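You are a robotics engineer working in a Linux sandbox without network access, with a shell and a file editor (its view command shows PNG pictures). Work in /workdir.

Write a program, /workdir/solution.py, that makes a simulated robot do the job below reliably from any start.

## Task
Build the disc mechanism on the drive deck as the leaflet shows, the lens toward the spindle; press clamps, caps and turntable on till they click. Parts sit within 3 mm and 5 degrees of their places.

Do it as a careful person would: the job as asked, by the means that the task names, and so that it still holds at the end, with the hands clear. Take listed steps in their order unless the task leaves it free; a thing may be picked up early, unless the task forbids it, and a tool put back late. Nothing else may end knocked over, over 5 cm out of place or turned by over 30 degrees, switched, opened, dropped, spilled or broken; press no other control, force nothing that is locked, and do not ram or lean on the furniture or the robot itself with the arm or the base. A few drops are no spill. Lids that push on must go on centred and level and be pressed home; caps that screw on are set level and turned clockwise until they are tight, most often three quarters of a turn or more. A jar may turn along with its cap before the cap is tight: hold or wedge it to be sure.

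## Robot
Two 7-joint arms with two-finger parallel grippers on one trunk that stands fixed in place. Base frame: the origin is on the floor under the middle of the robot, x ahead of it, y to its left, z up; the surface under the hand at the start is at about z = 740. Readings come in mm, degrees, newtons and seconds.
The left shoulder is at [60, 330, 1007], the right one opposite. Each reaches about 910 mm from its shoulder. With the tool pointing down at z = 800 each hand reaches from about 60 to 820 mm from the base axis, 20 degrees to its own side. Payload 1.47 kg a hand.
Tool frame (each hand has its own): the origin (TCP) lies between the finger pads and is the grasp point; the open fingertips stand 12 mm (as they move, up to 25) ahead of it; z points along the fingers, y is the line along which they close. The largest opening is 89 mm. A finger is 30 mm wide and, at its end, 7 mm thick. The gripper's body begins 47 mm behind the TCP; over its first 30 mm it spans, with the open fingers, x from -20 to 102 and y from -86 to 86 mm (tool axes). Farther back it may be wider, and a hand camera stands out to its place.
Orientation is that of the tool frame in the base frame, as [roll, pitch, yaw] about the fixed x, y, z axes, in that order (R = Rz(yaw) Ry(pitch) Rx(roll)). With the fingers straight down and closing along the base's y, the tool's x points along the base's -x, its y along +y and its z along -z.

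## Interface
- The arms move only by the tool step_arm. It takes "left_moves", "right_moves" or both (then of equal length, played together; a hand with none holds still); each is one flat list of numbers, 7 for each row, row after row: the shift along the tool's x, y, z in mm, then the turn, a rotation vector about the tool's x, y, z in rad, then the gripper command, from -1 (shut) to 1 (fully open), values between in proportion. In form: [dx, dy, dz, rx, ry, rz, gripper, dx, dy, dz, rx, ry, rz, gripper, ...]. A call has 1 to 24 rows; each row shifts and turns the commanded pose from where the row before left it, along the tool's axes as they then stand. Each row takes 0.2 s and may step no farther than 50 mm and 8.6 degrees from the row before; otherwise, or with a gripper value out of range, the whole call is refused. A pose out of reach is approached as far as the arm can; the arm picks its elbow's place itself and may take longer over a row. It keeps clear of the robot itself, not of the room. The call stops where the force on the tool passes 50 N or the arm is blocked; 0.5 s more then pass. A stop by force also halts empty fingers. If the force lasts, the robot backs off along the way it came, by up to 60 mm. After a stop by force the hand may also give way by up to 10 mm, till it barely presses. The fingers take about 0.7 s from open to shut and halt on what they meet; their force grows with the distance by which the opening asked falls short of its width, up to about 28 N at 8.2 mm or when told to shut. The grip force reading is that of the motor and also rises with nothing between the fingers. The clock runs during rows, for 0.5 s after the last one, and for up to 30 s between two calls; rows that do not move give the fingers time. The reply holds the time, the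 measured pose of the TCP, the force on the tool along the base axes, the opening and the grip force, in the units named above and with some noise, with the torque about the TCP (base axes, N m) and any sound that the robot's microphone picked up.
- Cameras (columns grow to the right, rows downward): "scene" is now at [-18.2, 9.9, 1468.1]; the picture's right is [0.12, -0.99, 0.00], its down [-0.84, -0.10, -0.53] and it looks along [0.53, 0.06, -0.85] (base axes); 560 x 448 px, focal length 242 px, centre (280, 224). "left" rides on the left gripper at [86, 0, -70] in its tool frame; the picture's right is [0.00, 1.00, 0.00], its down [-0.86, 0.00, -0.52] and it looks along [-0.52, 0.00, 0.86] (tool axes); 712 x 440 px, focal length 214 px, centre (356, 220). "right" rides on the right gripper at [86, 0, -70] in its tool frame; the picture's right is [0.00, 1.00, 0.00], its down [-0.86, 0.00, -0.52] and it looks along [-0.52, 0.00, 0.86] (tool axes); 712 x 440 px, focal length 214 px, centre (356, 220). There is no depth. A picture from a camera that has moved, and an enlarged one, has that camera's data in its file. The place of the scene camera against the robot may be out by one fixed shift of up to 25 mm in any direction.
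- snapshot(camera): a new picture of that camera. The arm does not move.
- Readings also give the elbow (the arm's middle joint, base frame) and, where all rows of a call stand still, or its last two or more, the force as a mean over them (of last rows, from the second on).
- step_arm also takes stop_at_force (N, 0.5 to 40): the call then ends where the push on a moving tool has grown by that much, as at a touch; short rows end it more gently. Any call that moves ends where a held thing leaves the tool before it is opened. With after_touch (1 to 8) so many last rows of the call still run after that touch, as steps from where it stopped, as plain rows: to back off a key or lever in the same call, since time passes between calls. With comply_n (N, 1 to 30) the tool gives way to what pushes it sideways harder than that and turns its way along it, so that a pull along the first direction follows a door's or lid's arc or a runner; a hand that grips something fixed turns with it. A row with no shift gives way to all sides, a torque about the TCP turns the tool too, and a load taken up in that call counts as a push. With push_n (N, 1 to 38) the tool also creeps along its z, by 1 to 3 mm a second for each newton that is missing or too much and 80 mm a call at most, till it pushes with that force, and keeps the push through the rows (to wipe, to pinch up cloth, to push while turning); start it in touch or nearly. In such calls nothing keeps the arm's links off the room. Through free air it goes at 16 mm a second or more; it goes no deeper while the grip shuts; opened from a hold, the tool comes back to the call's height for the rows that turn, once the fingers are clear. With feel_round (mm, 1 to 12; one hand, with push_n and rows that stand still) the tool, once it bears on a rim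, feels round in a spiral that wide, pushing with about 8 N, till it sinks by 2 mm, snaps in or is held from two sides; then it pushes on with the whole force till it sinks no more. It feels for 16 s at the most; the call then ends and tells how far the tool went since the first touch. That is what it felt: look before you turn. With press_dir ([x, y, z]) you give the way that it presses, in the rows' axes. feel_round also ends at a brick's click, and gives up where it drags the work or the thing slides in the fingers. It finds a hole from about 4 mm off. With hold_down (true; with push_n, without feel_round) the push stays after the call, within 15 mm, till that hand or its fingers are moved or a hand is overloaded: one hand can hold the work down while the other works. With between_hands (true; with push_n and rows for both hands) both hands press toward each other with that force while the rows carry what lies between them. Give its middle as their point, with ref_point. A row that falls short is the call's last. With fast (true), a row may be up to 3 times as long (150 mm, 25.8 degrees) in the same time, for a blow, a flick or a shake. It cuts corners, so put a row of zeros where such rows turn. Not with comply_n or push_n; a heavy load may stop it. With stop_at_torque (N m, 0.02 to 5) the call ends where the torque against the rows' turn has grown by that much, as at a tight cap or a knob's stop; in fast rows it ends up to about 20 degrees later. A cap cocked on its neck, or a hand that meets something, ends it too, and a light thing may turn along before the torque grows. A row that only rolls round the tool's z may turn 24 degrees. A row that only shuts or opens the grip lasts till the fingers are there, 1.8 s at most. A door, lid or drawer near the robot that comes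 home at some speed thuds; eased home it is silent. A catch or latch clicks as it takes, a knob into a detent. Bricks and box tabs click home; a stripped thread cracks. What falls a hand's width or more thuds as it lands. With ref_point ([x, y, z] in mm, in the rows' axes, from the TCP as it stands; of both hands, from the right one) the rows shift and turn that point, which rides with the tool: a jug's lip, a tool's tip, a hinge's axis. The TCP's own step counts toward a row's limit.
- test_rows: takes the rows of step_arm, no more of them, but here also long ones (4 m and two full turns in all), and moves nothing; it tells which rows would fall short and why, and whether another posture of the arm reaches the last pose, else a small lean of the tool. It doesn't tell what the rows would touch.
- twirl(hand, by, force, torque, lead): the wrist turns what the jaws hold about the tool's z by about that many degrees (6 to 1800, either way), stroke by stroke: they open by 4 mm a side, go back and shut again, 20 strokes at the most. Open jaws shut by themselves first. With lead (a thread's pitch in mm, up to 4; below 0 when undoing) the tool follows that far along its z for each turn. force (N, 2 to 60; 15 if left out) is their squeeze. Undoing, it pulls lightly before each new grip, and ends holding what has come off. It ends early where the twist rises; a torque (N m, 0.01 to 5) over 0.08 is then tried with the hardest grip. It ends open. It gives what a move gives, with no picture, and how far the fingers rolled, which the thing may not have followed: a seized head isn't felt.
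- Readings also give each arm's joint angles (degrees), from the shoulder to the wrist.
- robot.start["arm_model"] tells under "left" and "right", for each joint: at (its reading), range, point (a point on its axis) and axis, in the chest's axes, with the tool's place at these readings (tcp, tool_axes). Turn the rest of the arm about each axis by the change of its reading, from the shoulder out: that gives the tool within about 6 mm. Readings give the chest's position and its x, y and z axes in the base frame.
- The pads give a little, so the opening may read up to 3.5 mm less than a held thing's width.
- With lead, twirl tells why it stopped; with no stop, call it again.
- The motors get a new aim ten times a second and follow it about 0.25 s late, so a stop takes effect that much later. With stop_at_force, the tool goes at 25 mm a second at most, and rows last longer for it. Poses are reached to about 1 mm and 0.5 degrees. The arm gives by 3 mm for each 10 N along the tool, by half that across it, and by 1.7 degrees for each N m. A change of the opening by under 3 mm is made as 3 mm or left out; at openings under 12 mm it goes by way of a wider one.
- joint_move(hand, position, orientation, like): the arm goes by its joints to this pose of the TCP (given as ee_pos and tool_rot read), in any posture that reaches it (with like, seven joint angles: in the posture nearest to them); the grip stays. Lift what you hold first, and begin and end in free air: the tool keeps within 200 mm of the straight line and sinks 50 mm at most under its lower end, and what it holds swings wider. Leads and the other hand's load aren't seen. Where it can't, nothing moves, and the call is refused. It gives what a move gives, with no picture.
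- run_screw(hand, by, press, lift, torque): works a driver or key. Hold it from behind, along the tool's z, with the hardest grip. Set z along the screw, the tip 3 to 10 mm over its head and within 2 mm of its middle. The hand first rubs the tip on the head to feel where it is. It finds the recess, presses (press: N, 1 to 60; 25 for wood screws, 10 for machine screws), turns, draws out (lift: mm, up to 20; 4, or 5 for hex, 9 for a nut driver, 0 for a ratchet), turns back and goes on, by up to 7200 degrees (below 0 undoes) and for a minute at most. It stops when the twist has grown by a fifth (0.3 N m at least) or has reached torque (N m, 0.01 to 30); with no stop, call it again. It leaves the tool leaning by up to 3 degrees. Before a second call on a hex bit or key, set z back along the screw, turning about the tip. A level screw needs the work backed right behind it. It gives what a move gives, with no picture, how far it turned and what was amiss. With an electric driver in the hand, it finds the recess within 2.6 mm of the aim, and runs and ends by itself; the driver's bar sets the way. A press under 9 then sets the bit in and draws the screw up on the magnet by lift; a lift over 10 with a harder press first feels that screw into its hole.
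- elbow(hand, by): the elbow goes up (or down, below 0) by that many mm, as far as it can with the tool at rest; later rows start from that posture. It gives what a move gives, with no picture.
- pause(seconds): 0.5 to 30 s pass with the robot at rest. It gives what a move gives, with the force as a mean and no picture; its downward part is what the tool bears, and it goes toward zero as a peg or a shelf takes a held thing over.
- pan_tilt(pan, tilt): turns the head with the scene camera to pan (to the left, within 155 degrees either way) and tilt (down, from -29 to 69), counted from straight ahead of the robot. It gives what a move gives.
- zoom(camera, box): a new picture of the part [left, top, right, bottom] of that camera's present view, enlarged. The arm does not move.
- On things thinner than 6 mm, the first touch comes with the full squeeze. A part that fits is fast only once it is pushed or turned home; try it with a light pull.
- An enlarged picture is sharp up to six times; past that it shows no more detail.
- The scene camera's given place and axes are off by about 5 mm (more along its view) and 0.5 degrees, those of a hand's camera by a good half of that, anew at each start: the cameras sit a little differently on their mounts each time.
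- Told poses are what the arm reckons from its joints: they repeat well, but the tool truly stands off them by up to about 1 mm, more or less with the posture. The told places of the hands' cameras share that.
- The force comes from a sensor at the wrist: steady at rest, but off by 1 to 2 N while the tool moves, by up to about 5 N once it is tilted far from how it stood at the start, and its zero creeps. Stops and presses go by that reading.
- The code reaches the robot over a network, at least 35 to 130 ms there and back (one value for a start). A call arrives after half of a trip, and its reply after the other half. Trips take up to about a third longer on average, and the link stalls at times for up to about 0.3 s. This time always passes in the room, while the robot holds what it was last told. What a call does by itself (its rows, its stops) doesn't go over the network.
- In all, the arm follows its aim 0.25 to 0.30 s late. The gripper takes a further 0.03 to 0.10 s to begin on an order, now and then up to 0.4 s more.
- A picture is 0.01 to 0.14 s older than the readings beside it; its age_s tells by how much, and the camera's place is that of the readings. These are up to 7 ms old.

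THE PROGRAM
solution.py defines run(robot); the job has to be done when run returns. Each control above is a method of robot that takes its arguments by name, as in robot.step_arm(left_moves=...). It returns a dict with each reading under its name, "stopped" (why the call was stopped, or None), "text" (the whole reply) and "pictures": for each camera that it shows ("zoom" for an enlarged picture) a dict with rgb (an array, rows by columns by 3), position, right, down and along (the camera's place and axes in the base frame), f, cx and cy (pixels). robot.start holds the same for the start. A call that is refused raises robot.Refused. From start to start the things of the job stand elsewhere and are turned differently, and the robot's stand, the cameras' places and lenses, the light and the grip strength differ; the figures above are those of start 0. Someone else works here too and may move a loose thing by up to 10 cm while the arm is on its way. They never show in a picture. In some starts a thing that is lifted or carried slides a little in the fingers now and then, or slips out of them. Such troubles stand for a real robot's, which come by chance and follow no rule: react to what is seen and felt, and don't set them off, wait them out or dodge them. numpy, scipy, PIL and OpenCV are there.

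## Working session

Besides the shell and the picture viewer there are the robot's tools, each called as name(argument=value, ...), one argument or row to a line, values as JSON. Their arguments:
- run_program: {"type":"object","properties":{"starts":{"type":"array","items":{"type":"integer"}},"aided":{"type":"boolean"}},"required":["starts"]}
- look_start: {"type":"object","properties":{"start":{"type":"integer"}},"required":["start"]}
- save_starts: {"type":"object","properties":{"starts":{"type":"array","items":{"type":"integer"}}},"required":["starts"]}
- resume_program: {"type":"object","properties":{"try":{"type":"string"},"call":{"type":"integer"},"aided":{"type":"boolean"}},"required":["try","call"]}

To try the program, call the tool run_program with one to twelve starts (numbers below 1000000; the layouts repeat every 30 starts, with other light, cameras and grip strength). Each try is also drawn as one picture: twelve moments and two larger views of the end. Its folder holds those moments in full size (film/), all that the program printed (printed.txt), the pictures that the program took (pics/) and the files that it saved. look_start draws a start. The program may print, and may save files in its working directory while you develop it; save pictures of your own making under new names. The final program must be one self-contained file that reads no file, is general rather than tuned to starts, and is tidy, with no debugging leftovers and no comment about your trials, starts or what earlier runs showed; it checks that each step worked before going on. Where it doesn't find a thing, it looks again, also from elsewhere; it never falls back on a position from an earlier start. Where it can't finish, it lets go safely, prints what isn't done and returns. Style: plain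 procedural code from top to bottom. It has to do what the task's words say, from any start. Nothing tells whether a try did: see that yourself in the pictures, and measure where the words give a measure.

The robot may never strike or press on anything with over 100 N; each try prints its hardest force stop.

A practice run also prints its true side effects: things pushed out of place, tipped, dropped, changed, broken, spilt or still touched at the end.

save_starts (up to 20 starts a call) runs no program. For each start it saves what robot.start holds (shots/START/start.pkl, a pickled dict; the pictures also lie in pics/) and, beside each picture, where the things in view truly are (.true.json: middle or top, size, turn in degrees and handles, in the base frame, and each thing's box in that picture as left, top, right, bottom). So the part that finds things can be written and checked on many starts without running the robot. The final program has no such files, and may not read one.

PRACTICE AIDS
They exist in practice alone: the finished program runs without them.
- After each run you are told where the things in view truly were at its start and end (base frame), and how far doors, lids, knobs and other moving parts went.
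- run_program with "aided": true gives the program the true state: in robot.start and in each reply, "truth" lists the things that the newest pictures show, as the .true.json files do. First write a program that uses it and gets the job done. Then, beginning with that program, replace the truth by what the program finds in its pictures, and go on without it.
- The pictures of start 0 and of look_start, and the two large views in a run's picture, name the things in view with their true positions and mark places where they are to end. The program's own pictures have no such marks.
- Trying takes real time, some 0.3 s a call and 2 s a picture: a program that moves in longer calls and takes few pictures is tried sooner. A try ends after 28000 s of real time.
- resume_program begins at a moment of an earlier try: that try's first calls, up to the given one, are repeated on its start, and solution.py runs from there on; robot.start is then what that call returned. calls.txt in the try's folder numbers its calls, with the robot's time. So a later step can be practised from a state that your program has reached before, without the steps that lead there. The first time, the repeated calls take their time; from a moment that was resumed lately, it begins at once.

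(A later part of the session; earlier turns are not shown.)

```bash
cd /workdir && cat src/f_look.py src/g_find.py
```

```text
# ---------------------------------------------------------------- looking

HAND_EYE = pose((86, 0, -70), np.array([[0, 1, 0], [-0.856, 0, -0.517], [-0.517, 0, 0.856]]).T)
PICTURE, FOCAL = np.array([712, 440]), 214


def hand_view(hand, picture):
    arm = cell.arms[hand]
    own = shape(finger_solids(finger_gap(hand) - 1) + HAND_BODY[:2], (), 20)
    view = make_view(picture, arm.mount, [(own, tool_pose(hand))])
    view.hand, view.tool = hand, tool_pose(hand)
    return view


def look(hand, point, reach):
    """An enlarged picture of what lies within reach mm of the point."""
    local = place(inverse(tool_pose(hand) @ HAND_EYE), point)
    depth = max(local[2], 20)
    half = np.clip(reach * FOCAL * np.linalg.norm(local) / depth ** 2, 37, 219) * PICTURE / PICTURE[1]
    centre = np.clip(PICTURE / 2 + FOCAL * local[:2] / depth, half, PICTURE - half)
    corners = [int(round(value)) for value in (*(centre - half), *(centre + half))]
    return hand_view(hand, cell.robot.zoom(camera=hand, box=corners)['pictures']['zoom'])


def hold_still():
    cell.reading = cell.robot.pause(seconds=0.5)


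def from_above(view, point, reach, scale):
    """The view as if the camera looked straight down: a square round the point, with scale pixels a mm."""
    half = int(reach * scale)
    eye = view.camera[:3, 3]
    level = SimpleNamespace(camera=pose(eye, np.diag([1.0, -1, -1])), f=scale * (eye[2] - point[2]), blurred={},
                            centre=half - scale * (point - eye)[:2] * [1, -1], blockers=[], hand=view.hand)
    ticks = np.arange(-half, half + 1) / scale
    ground = point + np.stack(np.meshgrid(ticks, -ticks, [0]), -1)[:, :, 0]
    level.rgb = sample(view, project(view, ground)[0], 0.4 * view.f / np.linalg.norm(point - eye) / scale)
    coarse = ground[::4, ::4]
    seen = in_sight(view, coarse.reshape(-1, 3)).reshape(coarse.shape[:2])
    level.seen = np.kron(ndimage.minimum_filter(seen, 3), np.ones((4, 4)))[:len(ticks), :len(ticks)] > 0
    return level


def charted(view, point, reach, scale=1.0):
    """The view from above, with maps of its edges in twelve directions and of each paint."""
    level = from_above(view, point, reach, scale)
    smooth = cv2.GaussianBlur(level.rgb, (0, 0), 0.5)
    dx, dy = cv2.Sobel(smooth, -1, 1, 0) / 4, cv2.Sobel(smooth, -1, 0, 1) / 4
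    xx, xy, yy = (dx * dx).sum(2), (dx * dy).sum(2), (dy * dy).sum(2)
    across = 0.5 * np.arctan2(2 * xy, xx - yy)
    contrast = (xx + yy) / (smooth.mean(2) + 25) ** 2
    strength = level.seen * contrast / (contrast + 0.15 ** 2)
    for a, b, width in BORDERS:
        ends = project(level, place(cell.mat, [a, b]))[0]
        border = cv2.line(np.zeros_like(across), *ends.round().astype(int).tolist(), 1, int(width * scale))
        strength *= 1 - border * (np.cos(across - np.arctan2(*(ends[1] - ends[0])[::-1])) ** 2 < 0.07)
    level.edges = np.array([cv2.GaussianBlur(strength * (np.sin(across - direction) ** 8 - 0.27) / 0.73, (0, 0), 0.6)
                            for direction in np.radians(range(0, 180, 15), dtype=np.float32)])
    telling = np.array([{'steel': 0.15, 'white': 0.6}.get(paint, 1) for paint in PAINTS], np.float32)
    level.paints = level.seen * paint_maps(level.rgb, cell.arms[view.hand].white) * telling[:, None, None]
    return level


def paint_maps(rgb, white):
    """For each paint, how well the colours match it, from -1 to 1."""
    light = np.log((rgb + 8) / (white + 8)).astype(np.float32)
    tones = (light[..., 0] - light[..., 1], light[..., 1] - light[..., 2], light.max(-1))
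    maps = []
    for ranges in PAINTS.values():
        outside = [np.maximum(low - tone, tone - high) / soft for tone, (low, high), soft in zip(tones, ranges, (0.03, 0.04, 0.1))]
        maps.append(1 - np.clip(np.max(outside, axis=0), 0, 2))
    return np.array(maps)


def painted_points(model, eye):
    """Points evenly all over what the eye sees of the model's paint, and which paint each shows."""
    across = aligning(Z, unit(model.middle - eye))[:3, :2]
    grid = np.mgrid[-1:1:15j, -1:1:15j].reshape(2, -1).T
    rays = model.middle - eye + model.radius * grid @ across.T
    hits = cast(model, eye, rays)
    paints = model.paints[hits.argmin(1)]
    met = np.isfinite(hits.min(1)) & (paints >= 0)
    return eye + rays[met] * hits.min(1)[met, None], paints[met]


def summed(maps, layers, pixels, half):
    """The sum of the maps at the pixels, each in its layer, for every shift of them by up to half."""
    corners = np.round(pixels).astype(int) - half
    inside = ((corners >= 0) & (corners < len(maps[0]) - 2 * half)).all(1)
    windows = np.lib.stride_tricks.sliding_window_view(maps, (2 * half + 1, 2 * half + 1), (1, 2))
    return windows[layers[inside], corners[inside, 1], corners[inside, 0]].sum(0)


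def slide(levels, model, frame, reach):
    """Slide the model over the charted views by up to reach mm. Gives the best score and its pose."""
    scale = np.mean([level.f / project(level, place(frame, model.middle))[1] for level in levels])
    half, score = int(reach * scale), 0
    for level in levels:
        eye = place(inverse(frame), level.camera[:3, 3])
        edges = visible_edges(model, eye)
        pixels = project(level, place(frame, edges[:, :3]))[0]
        along = project(level, place(frame, edges[:, :3] + edges[:, 3:]))[0] - pixels
        directions = np.round(np.degrees(np.arctan2(along[:, 1], along[:, 0])) / 15).astype(int) % 12
        apart = np.unique(pixels // 2.5 @ [1, 4096], return_index=True)[1]
        evidence = summed(level.edges, directions[apart], pixels[apart], half)
        if model is SHAPES['rail']:  # a line that runs on past both ends is something else
            onward = np.diff(project(level, place(frame, [-15 * Z, 15 * Z]))[0], axis=0)
            ends = [(side, apart[side * edges[apart, 2] > 12]) for side in (-1, 1)]
            past = [summed(level.edges, directions[end], pixels[end] + side * onward, half) for side, end in ends]
            evidence -= 2.5 * np.maximum(np.maximum(*past), 0)
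        points, paints = painted_points(model, eye)
        colour = summed(level.paints, paints, project(level, place(frame, points))[0], half)
        score = score + evidence / np.sqrt(len(apart)) + 0.4 * colour / np.sqrt(max(len(paints), 1))
    row, column = np.unravel_index(score.argmax(), score.shape)
    return score.max() / len(levels), shift((column - half) / scale, (half - row) / scale) @ frame


def best_slide(levels, model, frames, reach):
    return max((slide(levels, model, frame, reach) for frame in frames), key=lambda found: found[0])


def best_rectangle(views, test, centre, reach, size, headings, scale):
    """The level rectangle of this size, near the centre, that best marks off what passes the test."""
    evidence = 0
    for view in views:
        level = from_above(view, centre, reach + max(size) / 2, scale)
        ticks = (np.arange(len(level.rgb)) - len(level.rgb) // 2) / scale
        ground = centre + np.stack(np.meshgrid(ticks, -ticks, [0]), -1)[:, :, 0]
        evidence = evidence + (level.seen * test(level.rgb, ground)).astype(np.float32)
    half = int((np.hypot(*size) / 2 + 20) * scale)
    ticks = np.arange(-half, half + 1) / scale
    grid = np.stack(np.meshgrid(ticks, -ticks, [0]), -1)[:, :, 0]
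    found = []
    for degrees in headings:
        outside = (np.abs(place(turn(Z, -degrees), grid)[..., :2]) - np.array(size) / 2).max(2)
        kernel = np.where(outside < 0, 1, np.where(outside < 16, -1, 0)).astype(np.float32)
        score = cv2.filter2D(evidence, -1, kernel, borderType=cv2.BORDER_CONSTANT)
        found.append((score.max(), degrees, ground.reshape(-1, 3)[score.argmax()]))
    _, degrees, position = max(found, key=lambda entry: entry[0])
    return pose(position) @ turn(Z, degrees)


def greyish(rgb, brighter_than):
    return (np.ptp(rgb, axis=-1) < 0.27 * rgb.max(-1)) & (rgb.mean(-1) > brighter_than)


def lying_flat(frame, slack=30.0):
    """What is known of a thing that lies on the table at about this pose."""
    return frame, firmness((slack, slack, 0.02), (0.005, 0.005, 10))


def find_mat(views):
    """Find the mat, and take its grey as each camera's white."""
    frame = best_rectangle(views, lambda rgb, _: 2 * greyish(rgb, 80) - 1, np.array([500, 0, MAT_Z]), 260,
                           (320, 760), range(-30, 31), 0.25)
    top = shape(box(-160, 160, -380, 380, -0.2, 0), (), 8)
    cell.mat, support = fit(views, top, frame, (10, 8, 6, 4, 3, 2, 2), lying_flat(frame))
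    points = place(cell.mat, surface_points(box(-140, 140, -360, 360, 0, 0.1), 10))
    for hand in HANDS:
        colours = np.vstack([sample(v, project(v, points[in_sight(v, points)])[0][None], 1)[0] for v in views if v.hand == hand])
        cell.arms[hand].white = np.median(colours[greyish(colours, 80)], axis=0)
    return support > 0.3


def find_leaflet(views):
    def paper(rgb, ground):
        return (2 * greyish(rgb, 90) - 1) * (place(inverse(cell.mat), ground)[..., 0] > 166)
    foot = best_rectangle(views, paper, place(cell.mat, [220, 50, -3]), 130, (16, 420),
                          heading(cell.mat) + np.arange(-14, 15), 0.5) @ shift(x=-8)
    frame = foot @ turn(Y, LEAFLET_LEAN)
    cell.leaflet = fit(views, LEAFLET, frame, (6, 4, 3, 2), lying_flat(frame, 5))[0]


def find_deck(views):
    """Find the deck roughly; which way round it stands is left to a closer look."""
    def dark(rgb, ground):
        return (2 * (rgb.mean(-1) < 85) - 1) * (np.abs(place(inverse(cell.mat), ground)[..., 0]) < 190)
    frame = best_rectangle(views, dark, cell.mat[:3, 3] + 16 * Z, 260, (216, 136), range(0, 180, 3), 0.35)
    cell.deck = shift(z=-16) @ frame


def viewpoints(hand, point, height, back, but=None):
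    """Reachable poses, from all sides, with the camera this high over the point and this far back from it."""
    poses = [pose(point) @ turn(Z, degrees) @ shift(86 - back, 0, height - 70) @ DOWN for degrees in range(0, 360, 30)]
    return [tool for tool in poses if within_reach(hand, tool, but)]


def deck_in_views(views, frame, reaches=(2, 1.5, 1, 0.7, 0.5, 0.3, 0.2, 0.15)):
    """The deck's pose as these views of one hand show it, and how well they bear it out."""
    covers = [(SHAPES[part.kind], part.frame) for part in cell.parts if part.frame is not None]
    views = [SimpleNamespace(**{**vars(view), 'blockers': view.blockers + covers}) for view in views]
    return fit(views, DECK, frame, reaches, (frame, firmness(4, 0.7)))


def refine_mount(hand):
    """Work out how the camera sits on the hand from all its sightings of the deck."""
    arm = cell.arms[hand]

    def misfit(values):
        mount = nudged(np.eye(4), values[:6])
        errors = [values[:6] / np.r_[[3.0] * 3, [0.006] * 3]]
        for camera, seen in arm.sightings:
            deck = nudged(cell.deck, np.r_[values[6:8], 0, 0, 0, values[8]])
            errors.append(offset(camera @ mount @ seen, deck) / np.r_[[0.4] * 3, [0.002] * 3])
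        return np.concatenate(errors)

    values = least_squares(misfit, np.zeros(9), x_scale=np.r_[1, 1, 1, [0.003] * 3, 1, 1, 0.003], loss='soft_l1').x
    arm.mount = nudged(np.eye(4), values[:6])
    cell.deck = nudged(cell.deck, np.r_[values[6:8], 0, 0, 0, values[8]])


def flat_on_mat(frame):
    return shift(*frame[:2, 3], MAT_Z) @ turn(Z, heading(frame))


def study_deck(hand):
    """Look at the deck from several sides, to place it exactly and to calibrate the hand's camera."""
    arm = cell.arms[hand]
    middle = place(cell.deck, 20 * Z)
    stations = viewpoints(hand, middle, 190, 60)
    stations.sort(key=lambda tool: posture(hand, tool)[6])
    arm.sightings = []
    for index in sorted(set(np.linspace(0, len(stations) - 1, min(4, len(stations))).round().astype(int))):
        if not travel(hand, stations[index]):
            continue
        hold_still()
        level = charted(look(hand, middle, 150), middle, 190, 0.8)
        turns = range(-1, 2) if arm.sightings else [*range(-6, 7), *range(174, 187)]
        guesses = [raised(cell.deck @ turn(Z, degrees), z) for degrees in turns for z in range(-9, 10, 3)]
        rough = best_slide([level], DECK, guesses, 30)[1]
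        views = [look(hand, place(rough, [x, 0, 25]), 75) for x in (-55, 55)]
        frame, support = deck_in_views(views, rough)
        note('deck', hand, support, offset(frame, cell.deck), offset(frame, rough))
        if support > 0.5:
            cell.deck = flat_on_mat(frame)
            arm.sightings.append((views[0].camera @ inverse(arm.mount), inverse(views[0].camera) @ frame))
            refine_mount(hand)
    return len(arm.sightings) >= 2


# ---------------------------------------------------------------- finding the parts

def set_on(model, frame, position, height):
    """The pose, turned as the frame is, with the model's middle over the position and its foot at this height."""
    turned = pose(axes=frame[:3, :3])
    return shift(*(position - place(turned, model.middle))[:2], height - place(turned, model.points)[:, 2].min()) @ turned


def resting_poses(kind, position, reach, lies):
    """The poses in which such a part may lie near the position: flat, or tipped over the mat's edge."""
    model = SHAPES[kind]
    local = place(inverse(cell.mat), position)
    beyond = np.abs(local[:2]) - MAT.high[:2]
    grounds = [(np.eye(4), height) for height, there in ((MAT_Z, beyond.max() < reach), (TABLE_Z, beyond.max() > -reach)) if there]
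    for axis in (0, 1):
        if abs(beyond[axis] - model.radius / 2) < reach + model.radius and kind != 'rail':
            hinge = np.cross(Z, np.sign(local[axis]) * cell.mat[:3, axis])
            grounds += [(turn(hinge, degrees), TABLE_Z) for degrees in (12, 22, 33)]
    poses = []
    for attitude, yaws in lies:
        for degrees in yaws:
            poses += [set_on(model, tip @ turn(Z, degrees) @ attitude, position, height) for tip, height in grounds]
    return poses


def middle_of(kind, frame):
    return place(frame, SHAPES[kind].middle)


def rests(kind, frame, slack):
    """Whether the part could lie in this pose: by itself, or leaning on the mat, a stand or the deck."""
    points = place(frame, SHAPES[kind].points)
    middle = place(inverse(cell.mat), middle_of(kind, frame))
    on_mat = points[:, 2].min() > MAT_Z - 1
    if middle[0] < -205 or on_mat and (np.abs(middle[:2]) > MAT.high[:2] + slack).any():
        return False
    apart = room_for(points, [(STANDS, cell.mat), (DECK, cell.deck)] + [(MAT, cell.mat)] * (not on_mat))
    attitudes = LIES[kind] + (RARELY_LIES[kind] if kind != 'rail' else [])
    return apart > -slack and (apart < slack or any(abs(frame[2, 2] - attitude[2, 2]) < 1e-3 for attitude, _ in attitudes))


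def likeness(views, kind, frame):
    """The share of the part's paint that the views show where the pose puts it."""
    matches = [np.ones(1)]
    for view in views:
        points, paints = painted_points(SHAPES[kind], place(inverse(frame), view.camera[:3, 3]))
        seen = in_sight(view, place(frame, points))
        if seen.any():
            maps = paint_maps(sample(view, project(view, place(frame, points[seen]))[0], 1), cell.arms[view.hand].white)
            matches.append(maps[paints[seen], np.arange(seen.sum())] > 0)
    return np.concatenate(matches).mean()


def candidates(views, kinds, rare):
    """For each kind, the (score, pose, view) of the places on the table that look most like it."""
    found = {kind: [] for kind in kinds}
    for x in range(-168, 200, 64):
        for y in range(-440, 510, 64):
            centre = place(cell.mat, [x, y, 0])
            square = place(cell.mat, [x, y, 0] + surface_points(box(-60, 60, -60, 60, 0, 20), 20))
            view = max(views, key=lambda v: in_sight(v, square).mean() - 0.002 * np.linalg.norm(v.camera[:3, 3] - centre))
            level = charted(view, centre, 110)
            shown = ndimage.uniform_filter(level.paints[:, 55:-55, 55:-55], (1, 4, 4)).max((1, 2)) > 0.5
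            for kind in kinds:
                model = SHAPES[kind]
                if level.seen.any() and (kind not in MARK or shown[list(PAINTS).index(MARK[kind])]):
                    lies = LIES[kind] + RARELY_LIES[kind] * rare
                    slid = [slide([level], model, frame, 38) for frame in resting_poses(kind, centre, 32, lies)]
                    found[kind] += [(score, frame, view) for score, frame in slid if rests(kind, frame, 3.5)]
    for kind, entries in found.items():
        found[kind] = []
        for entry in sorted(entries, key=lambda entry: -entry[0]):
            if len(found[kind]) < 6 and all(np.linalg.norm(middle_of(kind, entry[1]) - middle_of(kind, kept[1])) > 18 for kept in found[kind]):
                found[kind].append(entry)
    return found


def locate(views, kind, position, reach):
    """The best pose of such a part, lying within reach of the position, and its score."""
    model = SHAPES[kind]
    levels = [charted(view, position, 2 * model.radius + reach + 5, 1.2) for view in views]
    found = []
    for lies, doubt in ((LIES, 0), (RARELY_LIES, 0.1 if kind == 'rail' else 1)):
        slid = sorted((slide(levels, model, frame, reach) for frame in resting_poses(kind, position, reach, lies[kind])),
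                      key=lambda entry: -entry[0])
        found += [(score - doubt - 2 * (not rests(kind, frame, 2.5)), score, frame) for score, frame in slid[:40]]
    return max(found, key=lambda entry: entry[0])[1:]


def hiding(view, items):
    """The view with more things that hide what lies behind them."""
    return SimpleNamespace(**{**vars(view), 'blockers': view.blockers + list(items)})


def spot_taken(kind, frame, but):
    """Whether a part in this pose would lie in something else that is known."""
    model = SHAPES[kind]
    core = place(frame, model.middle + 0.6 * (model.points - model.middle))
    return room_for(np.vstack([core, middle_of(kind, frame)]), things(but)) < 0


def identify(views, rare):
    """Forget the parts that the views show to be gone, and give those without a pose the best places found."""
    views = [hiding(view, [(DECK_BLOCK, cell.deck), (LEAFLET, cell.leaflet)]) for view in views]
    for part in cell.parts:
        if part.seat is None and part.frame is not None:
            showing = [view for view in views if in_sight(view, place(part.frame, SHAPES[part.kind].points)).all()]
            if showing and all(locate([view], part.kind, middle_of(part.kind, part.frame), 10)[0] < LEAST_SCORE[part.kind] for view in showing):
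                part.frame = None
    missing = [part for part in cell.parts if part.frame is None]
    for kind, entries in candidates(views, [kind for kind in LEAST_SCORE if any(part.kind == kind for part in missing)], rare).items():
        located = [locate([view], kind, middle_of(kind, frame), 7) for _, frame, view in entries if not spot_taken(kind, frame, None)]
        for score, frame in sorted(located, key=lambda found: -found[0]):
            free = [part for part in missing if part.kind == kind and part.frame is None]
            note('candidate', kind, score, frame, spot_taken(kind, frame, None))
            if free and score > LEAST_SCORE[kind] and not spot_taken(kind, frame, None):
                free[0].frame = frame


def sweep(hand):
    """Pictures of this hand's side of the table, strip by strip."""
    views = []
    set_opening(hand, FULL_GAP)
    for y in np.arange(-375, 430, 133)[::SIDE[hand]]:
        tool = cell.mat @ shift(-10, y, 0) @ turn(Z, -90 * SIDE[hand]) @ shift(50, 0, 220) @ DOWN
        if SIDE[hand] * place(cell.mat, y * Y)[1] > 0 and travel(hand, tool):
            hold_still()
            views += [look(hand, place(cell.mat, [x, y, 0]), 105) for x in (-100, 85)]
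            keep('tile', views[-2:])
    return views


def levelled(kind, frame):
    """The pose set flat on the mat or the table; None where the part plainly does not lie so."""
    middle = middle_of(kind, frame)
    for attitude, _ in LIES[kind] + [UPRIGHT] * (kind != 'rail'):
        if kind in ('clamp', 'pickup') or abs(attitude[2, 2]) > 0.9:
            axis, wanted = frame[:3, :3] @ attitude[2, :3], Z
        else:
            axis, wanted = frame[:3, 2], frame[:3, 2] * [1, 1, 0]
        for height in (MAT_Z, TABLE_Z):
            flat = set_on(SHAPES[kind], aligning(axis, wanted) @ frame, middle, height)
            if angle(axis, wanted) < 3.5 and abs(middle_of(kind, flat)[2] - middle[2]) < 2.5:
                return flat
    return None


def stereo_views(hand, point, reach, facing):
    """Two close pictures of a place, taken side by side with the tool turned about as in facing."""
    for height in (150, 190, 240):
        for degrees in sorted(range(-150, 181, 30), key=abs):
            middle = shift(*point[:2], MAT_Z) @ turn(Z, heading(facing) + 180 + degrees) @ shift(60, 0, height - 70) @ DOWN
            pair = [middle @ shift(y=y) for y in (-50, 50)]
            pair.sort(key=lambda tool: np.linalg.norm(tool[:3, 3] - cell.arms[hand].aim[:3, 3]))
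            fingers = finger_points(cell.arms[hand].opening)
            if all(room_for(place(tool, fingers), things()) > 8 and within_reach(hand, tool) for tool in (*pair, middle)):
                if not travel(hand, pair[0]):
                    continue
                hold_still()
                first = look(hand, point, reach)
                move(hand, pair[1])
                hold_still()
                return [first, look(hand, point, reach)]
    return []


def examine(hand, part, facing):
    """Look closely at where the part should lie and take its exact pose. Tells whether it is there."""
    model, position = SHAPES[part.kind], middle_of(part.kind, part.frame)
    views = stereo_views(hand, position, model.radius + 22, facing)
    if not views:
        return False
    score, rough = locate(views, part.kind, position, 16)
    frame, support = fit(views, model, rough, known=(rough, firmness(2, 5)))
    note('examine', part.kind, score, support, likeness(views, part.kind, frame), frame, offset(frame, rough))
    keep('examine', views, kind=part.kind, frame=frame, position=position)
    if score < LEAST_SCORE[part.kind] or spot_taken(part.kind, frame, part):
        return False
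    flat = levelled(part.kind, frame)
    part.frame = frame if flat is None else fit(views, model, flat, (1, 0.7, 0.5, 0.3), lying_flat(flat, 3))[0]
    note('flat', flat is not None, offset(part.frame, frame))
    return True


def search_for(hand, part, near):
    """Look for a part that is not where it was: round that place first, then all over the table."""
    part.frame = None
    views = []
    if near is not None:
        set_opening(hand, FULL_GAP)
        stations = viewpoints(hand, np.r_[near[:2], MAT_Z], 290, 0)
        if stations and travel(hand, min(stations, key=lambda tool: angle(tool[:3, 0], cell.arms[hand].aim[:3, 0]))):
            hold_still()
            views = [look(hand, near + side * cell.arms[hand].aim[:3, 0], 100) for side in (-60, 60)]
    for rare in (False, True) * bool(views):
        if part.frame is None:
            identify(views, rare)
    keep('search', views)
    for side in (hand, other(hand)):
        views = sweep(side) if part.frame is None else []
        for rare in (False, True) * bool(views):
            if part.frame is None:
                identify(views, rare)
    note('searched', part.kind, part.frame)
```

```bash
cd /workdir && cat src/h_plan.py
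```

```text
# ---------------------------------------------------------------- choosing grips

def finger_room(tool, gaps, but):
    """The room that the fingers have at these openings, at the pose and on the way in to it."""
    points = np.vstack([finger_points(gap) for gap in gaps])
    points = place(tool, np.vstack([points, *[finger_points(max(gaps))[::2] - back * Z for back in (14, 30)]]))
    return room_for(points, things(but), 6), over_ground(points)


def strain(hand, tool, but):
    """How awkward the pose is for the arm; inf where it has no room or cannot reach."""
    if not within_reach(hand, tool, but) or not within_reach(hand, raised(tool @ shift(z=-25), 30), but):
        return np.inf
    joints = posture(hand, tool)
    return abs(joints[6]) / 150 + abs(joints[4]) / 40 + max(0, 55 - joints[3]) / 8


def upright_grips(kind):
    """The grips from above, each with the tool's pose in the part's frame."""
    upright = turn(Y, -90) if kind == 'rail' else np.eye(4)
    return [SimpleNamespace(tool=upright @ turn(Z, degrees) @ shift(aside, 0, height + tip_ahead(width)) @ DOWN,
                            width=width, cost=abs(aside) / 3 + 5 * rank)
            for rank, (width, height, yaws) in enumerate(HOLDS[kind]) for degrees in yaws
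            for aside in ((0, -6, 6, -11, 11, -20, 20, -30, 30, -40, 40) if kind == 'rail' else (0, -7, 7, -11.5, 11.5))]


def crossings(kind, frame):
    """Where fingers can close across a part that lies anyhow: direction, width and height along its axis."""
    if kind == 'rail':
        found = [(frame[:3, 2], 75, 0)]
    elif kind == 'clamp':
        found = [(frame[:3, 1], 50, 2), (frame[:3, 2], 14, 7), (frame[:3, 0], 9, 5)]
    elif kind == 'pickup':
        found = [(frame[:3, 0], 28, 9), (frame[:3, 1], 52, 10)]
    else:
        widest, hold = max(SHAPES[kind].cones, key=lambda cone: cone[2] + cone[4]), HOLDS[kind][0]
        places = [(2 * widest[2], (widest[3] + widest[5]) / 2)] + [(hold[0], hold[1] + 5)] * int(hold[0] < 2 * widest[2])
        on_end = abs(frame[2, 2]) > 0.99
        across = frame[:3, 0] if on_end else unit(np.cross(frame[:3, 2], Z))
        found = [(turn(frame[:3, 2], degrees)[:3, :3] @ across, *spot)
                 for degrees in range(0, 180, 30 if on_end else 180) for spot in places]
    return [(side * across, width, height) for across, width, height in found for side in (-1, 1) if abs(across[2]) < 0.5]


def righting_grips(kind, frame):
    """Grips across a part that leans or lies on its side or head, such that tilting the tool stands it up."""
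    grips, margin = [], 0.3 if kind == 'rail' else 1.2
    for across, width, height in crossings(kind, frame):
        forward = unit(np.cross(across, -Z))
        above = pose(place(frame, height * Z), np.column_stack([forward, across, np.cross(forward, across)]))
        for pitch, aside in product((0, -15, -30), (11.5, 8, 0, -8)):
            tool = above @ turn(Y, pitch) @ shift(aside, 0, -tip_ahead(width))
            depth = min(7, over_ground(place(tool, finger_points(width))) - margin)
            while depth > 1 and room_for(place(tool @ shift(z=depth), finger_points(width + 4)), [(SHAPES[kind], frame)]) < 1:
                depth -= 1
            if depth > (1 if kind == 'rail' else 2):
                grip = SimpleNamespace(tool=inverse(frame) @ tool @ shift(z=depth), width=width)
                _, tilt, drop = setting_down(kind, inverse(grip.tool), width)
                grip.cost = tilt / 5 + 1.5 * drop + 4 / depth + (abs(aside) / 8 if kind != 'clamp' else 0)
                grips.append(grip)
    return grips


def setting_down(kind, held, width):
    """How to set down a part that is held in this pose, as nearly upright as the hand can tilt.

    Gives the tool's pose over a spot at the origin, the tilt that is left, and how far the part drops.
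    """
    up = held[:3, 2]
    pitch = 0 if abs(up[1]) > 0.7 or kind == 'rail' else np.clip((np.degrees(np.arctan2(up[0], -up[2])) + 150) % 360 - 150, -30, 60)
    tool = DOWN @ turn(Y, pitch)
    lowest_finger = place(tool, finger_points(width))[:, 2].min()
    lowest_part = place(tool @ held, SHAPES[kind].points)[:, 2].min()
    tool = shift(*-middle_of(kind, tool @ held)[:2], -min(lowest_finger, lowest_part)) @ tool
    return tool, 0 if kind == 'rail' else angle((tool @ held)[:3, 2], Z), max(0, lowest_part - lowest_finger)


def seat_poses(kind, seat):
    """All the poses in which the part is home, in the base frame."""
    yaws = {'pickup': [0], 'rail': [0, 180], 'clamp': [0, 180]}.get(kind, ALL_ROUND)
    return [cell.deck @ pose(seat[:3, 3]) @ turn(Z, degrees) @ pose(axes=seat[:3, :3]) for degrees in yaws]


def release_gap(width):
    return max(width + 5, 12.5)


def best_seating(hand, part, seat, grip, memo):
    """The cost of setting the part in with this grip, and the part's pose for that."""
    found = []
    for home in seat_poses(part.kind, seat):
        tool = home @ grip.tool
        key = (hand, *tool[:3].round(2).ravel())
        if key not in memo:
            room = finger_room(tool, (grip.width, release_gap(grip.width)), part)[0]
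            memo[key] = 6 / room + strain(hand, tool, part) if room > 0.4 else np.inf
        found.append((memo[key], home))
    return min(found, key=lambda entry: entry[0])


def best_taking(hand, part, grip):
    """The cost of taking the part with this grip, and the opening to come down with."""
    tool, found = part.frame @ grip.tool, []
    for spare in (12, 8, 5):
        opening = min(max(grip.width + spare, 12.5), FULL_GAP)
        room, height = finger_room(tool, (grip.width, opening), part)
        if room > 0.8 and height > (-0.9 if part.kind == 'rail' else 0.3):
            found.append((8 / room + 16 / spare, opening))
    if not found:
        return np.inf, None
    return min(found)[0] + strain(hand, tool, part), min(found)[1]


def past_trouble(part, hand, tool):
    """The cost that earlier failures lay on this hand, and on grips like this one."""
    return sum(1.5 + 3 * (angle(tool[:3, 1], failed[:3, 1]) < 25) for failed_hand, failed in part.failed if failed_hand == hand)


def choose_grip(part, seat):
    """The best way to take the part: straight to its seat, or else to set it down better first."""
    upright = [grip for grip in upright_grips(part.kind) if (part.frame @ grip.tool)[2, 2] < -0.7]
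    memo, best = {}, SimpleNamespace(cost=np.inf)
    for direct, detour in ((True, 0), (False, 12)):
        grips = upright + ([] if direct or best.cost < detour else righting_grips(part.kind, part.frame))
        for grip, hand in product(sorted(grips, key=lambda grip: grip.cost), HANDS):
            cost = detour + grip.cost + cell.arms[hand].parked + past_trouble(part, hand, part.frame @ grip.tool)
            if cost + 3.5 > best.cost:
                continue
            seating, home = best_seating(hand, part, seat, grip, memo) if direct else (1, None)
            taking, opening = best_taking(hand, part, grip) if cost + seating + 2.5 < best.cost else (np.inf, None)
            if cost + seating + taking < best.cost:
                best = SimpleNamespace(cost=cost + seating + taking, hand=hand, tool=grip.tool, width=grip.width,
                                       opening=opening, home=home)
    return best if best.cost < np.inf else None


def free_spots(hand, part, seat):
    """Poses of the tool that set the held part down on a free place of the mat, the best first."""
    arm = cell.arms[hand]
    over_spot = setting_down(part.kind, arm.grip, arm.width)[0]
    grips = [grip for grip in upright_grips(part.kind) if grip.cost == 0]
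    memo = {}
    hands = [h for h in HANDS if any(best_seating(h, part, seat, grip, memo)[0] < np.inf for grip in grips)]
    spots = place(cell.mat, np.mgrid[-130:131:20, -350:351:20, 0:1].reshape(3, -1).T)
    room = np.min([distances(model, place(inverse(frame), spots + 5 * Z)) for model, frame in things(part)], axis=0)
    costs = np.linalg.norm(spots - arm.aim[:3, 3], axis=1) - 10 * np.minimum(room, 60)
    for index in np.argsort(costs):
        if room[index] > SHAPES[part.kind].radius + 8:
            options = []
            for degrees in range(0, 360, 30):
                tool = pose(spots[index]) @ turn(Z, degrees) @ over_spot
                if finger_room(tool, (arm.width, min(arm.width + 12, FULL_GAP)), part)[0] > 5:
                    options.append((strain(hand, tool, part), tool))
            for cost, tool in sorted(options, key=lambda option: option[0])[:3]:
                if cost < 3.5:
                    standing = SimpleNamespace(kind=part.kind, frame=landed(part.kind, tool @ arm.grip))
                    if any(strain(h, standing.frame @ grip.tool, part) < 4 for h in hands for grip in grips[::5] + grips[1:2]):
                        yield tool


def landed(kind, frame):
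    """Where a part that is let go in this pose should come to lie."""
    resting = aligning(frame[:3, 2], Z if frame[2, 2] > 0.7 else frame[:3, 2] * [1, 1, 0]) @ frame
    return set_on(SHAPES[kind], resting, middle_of(kind, frame), MAT_Z)
```

```bash
cd /workdir && cat src/i_handle.py src/z_run.py
```

```text
# ---------------------------------------------------------------- handling the parts

def still_held(hand):
    arm = cell.arms[hand]
    return max(arm.width - 4.5, 0.7) < finger_gap(hand) < arm.width + 3


def push_on(hand):
    """The force against the tool along its z."""
    return -np.array(cell.reading[hand + '_force']) @ tool_pose(hand)[:3, 2]


def let_go(hand, gap):
    """Open the fingers and draw them back."""
    arm = cell.arms[hand]
    set_opening(hand, gap)
    arm.holds = None
    move(hand, arm.aim @ shift(z=-30), 10)


def take(part, plan):
    """Come down on the part, grip it and lift it. Tells whether it is in the fingers."""
    hand, arm, model = plan.hand, cell.arms[plan.hand], SHAPES[part.kind]
    set_opening(hand, plan.opening)
    if not travel(hand, part.frame @ plan.tool @ shift(z=-30)):
        note('no way to the part')
        return False
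    hold_still()
    view = look(hand, middle_of(part.kind, part.frame), model.radius + 8)
    frame, support = fit([view], model, part.frame, (1.4, 1, 0.7, 0.5, 0.3), (part.frame, firmness((1.5, 1.5, 0.05), 0.3)))
    note('last look', support, offset(frame, part.frame))
    keep('last', [view], kind=part.kind, frame=frame)
    if support < 0.3:
        return False
    part.frame = pose(frame[:3, 3], part.frame[:3, :3])
    goal = part.frame @ plan.tool
    settle(hand, goal @ shift(z=-20))
    unloaded = push_on(hand)
    move(hand, arm.aim @ shift(z=20), 5, stop_at_force=6)
    note('down', offset(tool_pose(hand), goal), cell.reading[hand + '_force'])
    if place(inverse(tool_pose(hand)), goal[:3, 3])[2] > 1.8:
        move(hand, arm.aim @ shift(z=-30))
        return False
    for _ in range(6 * (part.kind == 'rail')):  # a rail is caught only with the fingertips on the ground
        if push_on(hand) - unloaded < 3:
            move(hand, arm.aim @ shift(z=0.8))
    arm.grip = pose(place(inverse(tool_pose(hand)), goal[:3, 3]) * [1, 0, 1]) @ inverse(plan.tool)
    arm.holds, arm.width = part, plan.width
    set_opening(hand, 0)
    note('gripped', finger_gap(hand), cell.reading[hand + '_finger_force'], cell.reading[hand + '_force'])
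    if still_held(hand) and move(hand, raised(arm.aim, 20), 7) and still_held(hand):
        return True
    let_go(hand, plan.opening)
    return False


def set_down(hand, part, seat):
    """Stand the held part on a free place of the mat."""
    arm = cell.arms[hand]
    for _, tool in zip(range(8), free_spots(hand, part, seat)):
        note('set down', tool, posture(hand, tool))
        if travel(hand, raised(tool, 15)):
            move(hand, raised(tool, -3), 3, stop_at_force=3)
            note('touch', offset(tool_pose(hand), tool), cell.reading[hand + '_force'])
        if not still_held(hand) or np.linalg.norm(offset(tool_pose(hand), tool)[:3]) < 8:
            break
    move(hand, raised(arm.aim, 0.7))
    part.frame = landed(part.kind, tool_pose(hand) @ arm.grip)
    set_opening(hand, max(arm.width + 12, 16))
    arm.holds = None
    move(hand, raised(arm.aim, 35), 10)


def sight_in_hand(hand, part):
    """Measure how the part sits in the fingers, where it may have slid. Tells whether it was made out."""
    arm, model, tool = cell.arms[hand], SHAPES[part.kind], tool_pose(hand)
    view = look(hand, middle_of(part.kind, tool @ arm.grip), model.radius + 12)
    pad = shift(z=tip_ahead(arm.width) - 4)
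    found = []
    for x, z, pitch in ((0, 0, 0), (0, 4, 0), (0, -4, 0), (4, 0, 0), (-4, 0, 0), (0, 0, 12), (0, 0, -12)):
        guess = tool @ shift(x, 0, z) @ pad @ turn(Y, pitch) @ inverse(pad) @ arm.grip
        frame, support = fit([view], model, guess, known=(guess, firmness((2, 0.05, 0.7), (0.1, 3, 0.1), tool[:3, :3])))
        found.append((support + 0.05 * (not found), frame))
    support, frame = max(found, key=lambda entry: entry[0])
    note('in hand', [entry[0] for entry in found], offset(inverse(tool) @ frame, arm.grip))
    keep('held', [view], kind=part.kind, frame=frame)
    if support > 0.35:
        arm.grip = inverse(tool) @ frame
    part.frame = tool @ arm.grip
    return support > 0.35


def sight_deck(hand, point):
    """Pictures of the deck, closest round the point, and its pose in them; None if it is not there."""
    views = [look(hand, point, 45), look(hand, place(cell.deck, 20 * Z), 125)]
    deck, support = deck_in_views(views, cell.deck)
    note('deck', support, offset(deck, cell.deck))
    keep('deck', views, deck=deck)
    return views, deck if support > 0.45 else None


def line_up(hand, part, home, entry):
    """Bring the held part just over its place on the deck. Gives the tool's pose with the part home, or None."""
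    arm = cell.arms[hand]
    hold_still()
    if not still_held(hand) or not sight_in_hand(hand, part):
        return None
    deck = sight_deck(hand, place(cell.deck, home[:3, 3]))[1]
    if deck is None:
        return None
    goal = deck @ home @ inverse(arm.grip)
    if angle(goal[:3, 2], -Z) > 12 or finger_room(goal, (arm.width,), part)[0] < -0.5:
        return None
    return goal if settle(hand, raised(goal, entry + 2.5)) else None


def lower(hand, goal):
    """Lower the held part onto its seat. Gives how far over it the part stays."""
    arm = cell.arms[hand]
    for _ in range(2):
        height = tool_pose(hand)[2, 3] - goal[2, 3]
        if height > 2 and still_held(hand):
            move(hand, raised(arm.aim, -height - 3), 3, stop_at_force=12)
            note('lowered', offset(tool_pose(hand), goal), cell.reading[hand + '_force'])
    return tool_pose(hand)[2, 3] - goal[2, 3]


def press(hand, forces):
    """Push harder and harder till it clicks, and ease off."""
    arm = cell.arms[hand]
    for force in forces:
        if not cell.clicked:
            play(hand, [arm.aim] * 5, push_n=force)
            note('pressed', force, tool_pose(hand)[2, 3], cell.reading[hand + '_force'], cell.clicked)
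            note('after', hold_still(), tool_pose(hand)[2, 3], cell.reading[hand + '_force'])
    arm.aim = tool_pose(hand)


def press_on_top(hand, part):
    """Press the part home with the tips of the shut fingers."""
    arm = cell.arms[hand]
    top = place(part.frame, SHAPES[part.kind].high * Z)
    set_opening(hand, 0)
    settle(hand, pose(top + (tip_ahead(0) + 9) * Z) @ turn(Z, heading(arm.aim) + 180) @ DOWN)
    move(hand, raised(arm.aim, -11), 3, stop_at_force=5)
    press(hand, (26, 38))
    move(hand, raised(arm.aim, 30), 10)
    set_opening(hand, 30)


def sits(hand, part, home):
    """Look whether the part sits in its place on the deck."""
    hold_still()
    views, deck = sight_deck(hand, place(cell.deck, home[:3, 3]))
    if deck is None:
        return False
    frame, support = fit(views, SHAPES[part.kind], deck @ home, (1.4, 1, 0.7, 0.5, 0.3), (deck @ home, firmness(0.5, 1)))
    error = offset(frame, deck @ home)
    note('sits', support, likeness(views, part.kind, frame), error)
    keep('placed', views[:1], kind=part.kind, frame=frame)
    return support > 0.35 and np.linalg.norm(error[:3]) < 2.5 and np.linalg.norm(error[3:]) < np.radians(4)


def set_in(hand, part, home, entry):
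    """Carry the held part to its place, lower it, press it if it clicks, and let go. Tells whether it sits."""
    arm = cell.arms[hand]
    cell.clicked = False
    if not travel(hand, raised(cell.deck @ home, entry + 8) @ inverse(arm.grip)):
        note('no way to the seat')
        return False
    for _ in range(3):
        goal = line_up(hand, part, home, entry)
        if goal is None:
            return False
        height = lower(hand, goal)
        if height < (entry - 2 if part.kind in CLICKS else 2.5):
            break
        move(hand, raised(arm.aim, entry + 9 - height), 5)
    else:
        return False
    if part.kind in CLICKS and still_held(hand):
        press(hand, (15, 24))
    let_go(hand, release_gap(arm.width))
    part.frame = cell.deck @ home
    if part.kind in CLICKS and not cell.clicked:
        press_on_top(hand, part)
    return sits(hand, part, home) and (cell.clicked or part.kind not in CLICKS)


def nearest_hand(position):
    return HANDS[int(position[1] < 0)]


def assemble(kind, seat, entry):
    """Find a part of this kind and put it in its seat, trying anew after a mishap. Tells whether it sits."""
    for _ in range(10):
        loose = [part for part in cell.parts if part.kind == kind and part.seat is None]
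        part = min(loose, key=lambda part: (part.frame is None, len(part.failed) > 2))
        if part.frame is None:
            search_for(HANDS[0], part, None)
        if part.frame is None:
            return False
        plan = choose_grip(part, seat)
        hand, facing = (plan.hand, part.frame @ plan.tool) if plan else (nearest_hand(part.frame[:3, 3]), DOWN)
        if not examine(hand, part, facing):
            search_for(hand, part, part.frame[:3, 3])
            continue
        plan = choose_grip(part, seat)
        if plan is None:
            note('no plan')
            continue
        note('plan', plan.hand, plan.cost, plan.opening, plan.home is not None, part.frame @ plan.tool)
        arm, tried = cell.arms[plan.hand], (plan.hand, part.frame @ plan.tool)
        if not take(part, plan):
            part.failed.append(tried)
            continue
        if plan.home is not None:
            if set_in(plan.hand, part, inverse(cell.deck) @ plan.home, entry):
                part.seat = seat
                return True
            part.failed.append(tried)
        if arm.holds and still_held(plan.hand):
            set_down(plan.hand, part, seat)
        elif arm.holds:
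            note('LOST', tool_pose(plan.hand))
            part.frame, arm.holds = landed(kind, tool_pose(plan.hand) @ arm.grip), None
    return False


def begin(robot):
    cell.robot, cell.reading, cell.clicked = robot, robot.start, False
    cell.mat = cell.deck = cell.leaflet = None
    cell.arms, cell.parts = {}, [SimpleNamespace(kind=kind, frame=None, seat=None, failed=[]) for kind, _, _ in STEPS]
    chest = pose(robot.start['chest position'], np.array(robot.start['chest axes']).T)
    for hand in HANDS:
        model = robot.start['arm_model'][hand]
        cell.arms[hand] = SimpleNamespace(
            chest=chest, joints=np.radians(model['at']), points=np.array(model['point']), axes=unit(np.array(model['axis'])),
            tool=pose(model['tcp'], np.array(model['tool_axes']).T), aim=tool_pose(hand), opening=FULL_GAP,
            mount=np.eye(4), sightings=[], white=np.ones(3), holds=None, grip=None, parked=False)


def get_bearings():
    views = [hand_view(hand, cell.robot.start['pictures'][hand]) for hand in HANDS]
    find_mat(views)
    for hand in HANDS[::-1]:
        ok = swing_clear(hand, READY)
        note(hand, ok)
    hold_still()
    views += [hand_view(hand, cell.robot.snapshot(camera=hand)['pictures'][hand]) for hand in HANDS]
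    keep('overview', views)
    find_mat(views)
    find_leaflet(views)
    find_deck(views)


def survey():
    views = []
    for hand in HANDS:
        study_deck(hand)
        views += sweep(hand)
    identify(views, False)


def build(steps):
    for kind, seat, entry in steps:
        keep('step', [], index=len(STEPS) - len(steps))
        done = assemble(kind, seat, entry)
        note('STEP', kind, done)
        if not done:
            return


def run(robot):
    begin(robot)
    get_bearings()
    survey()
    build(STEPS)
```

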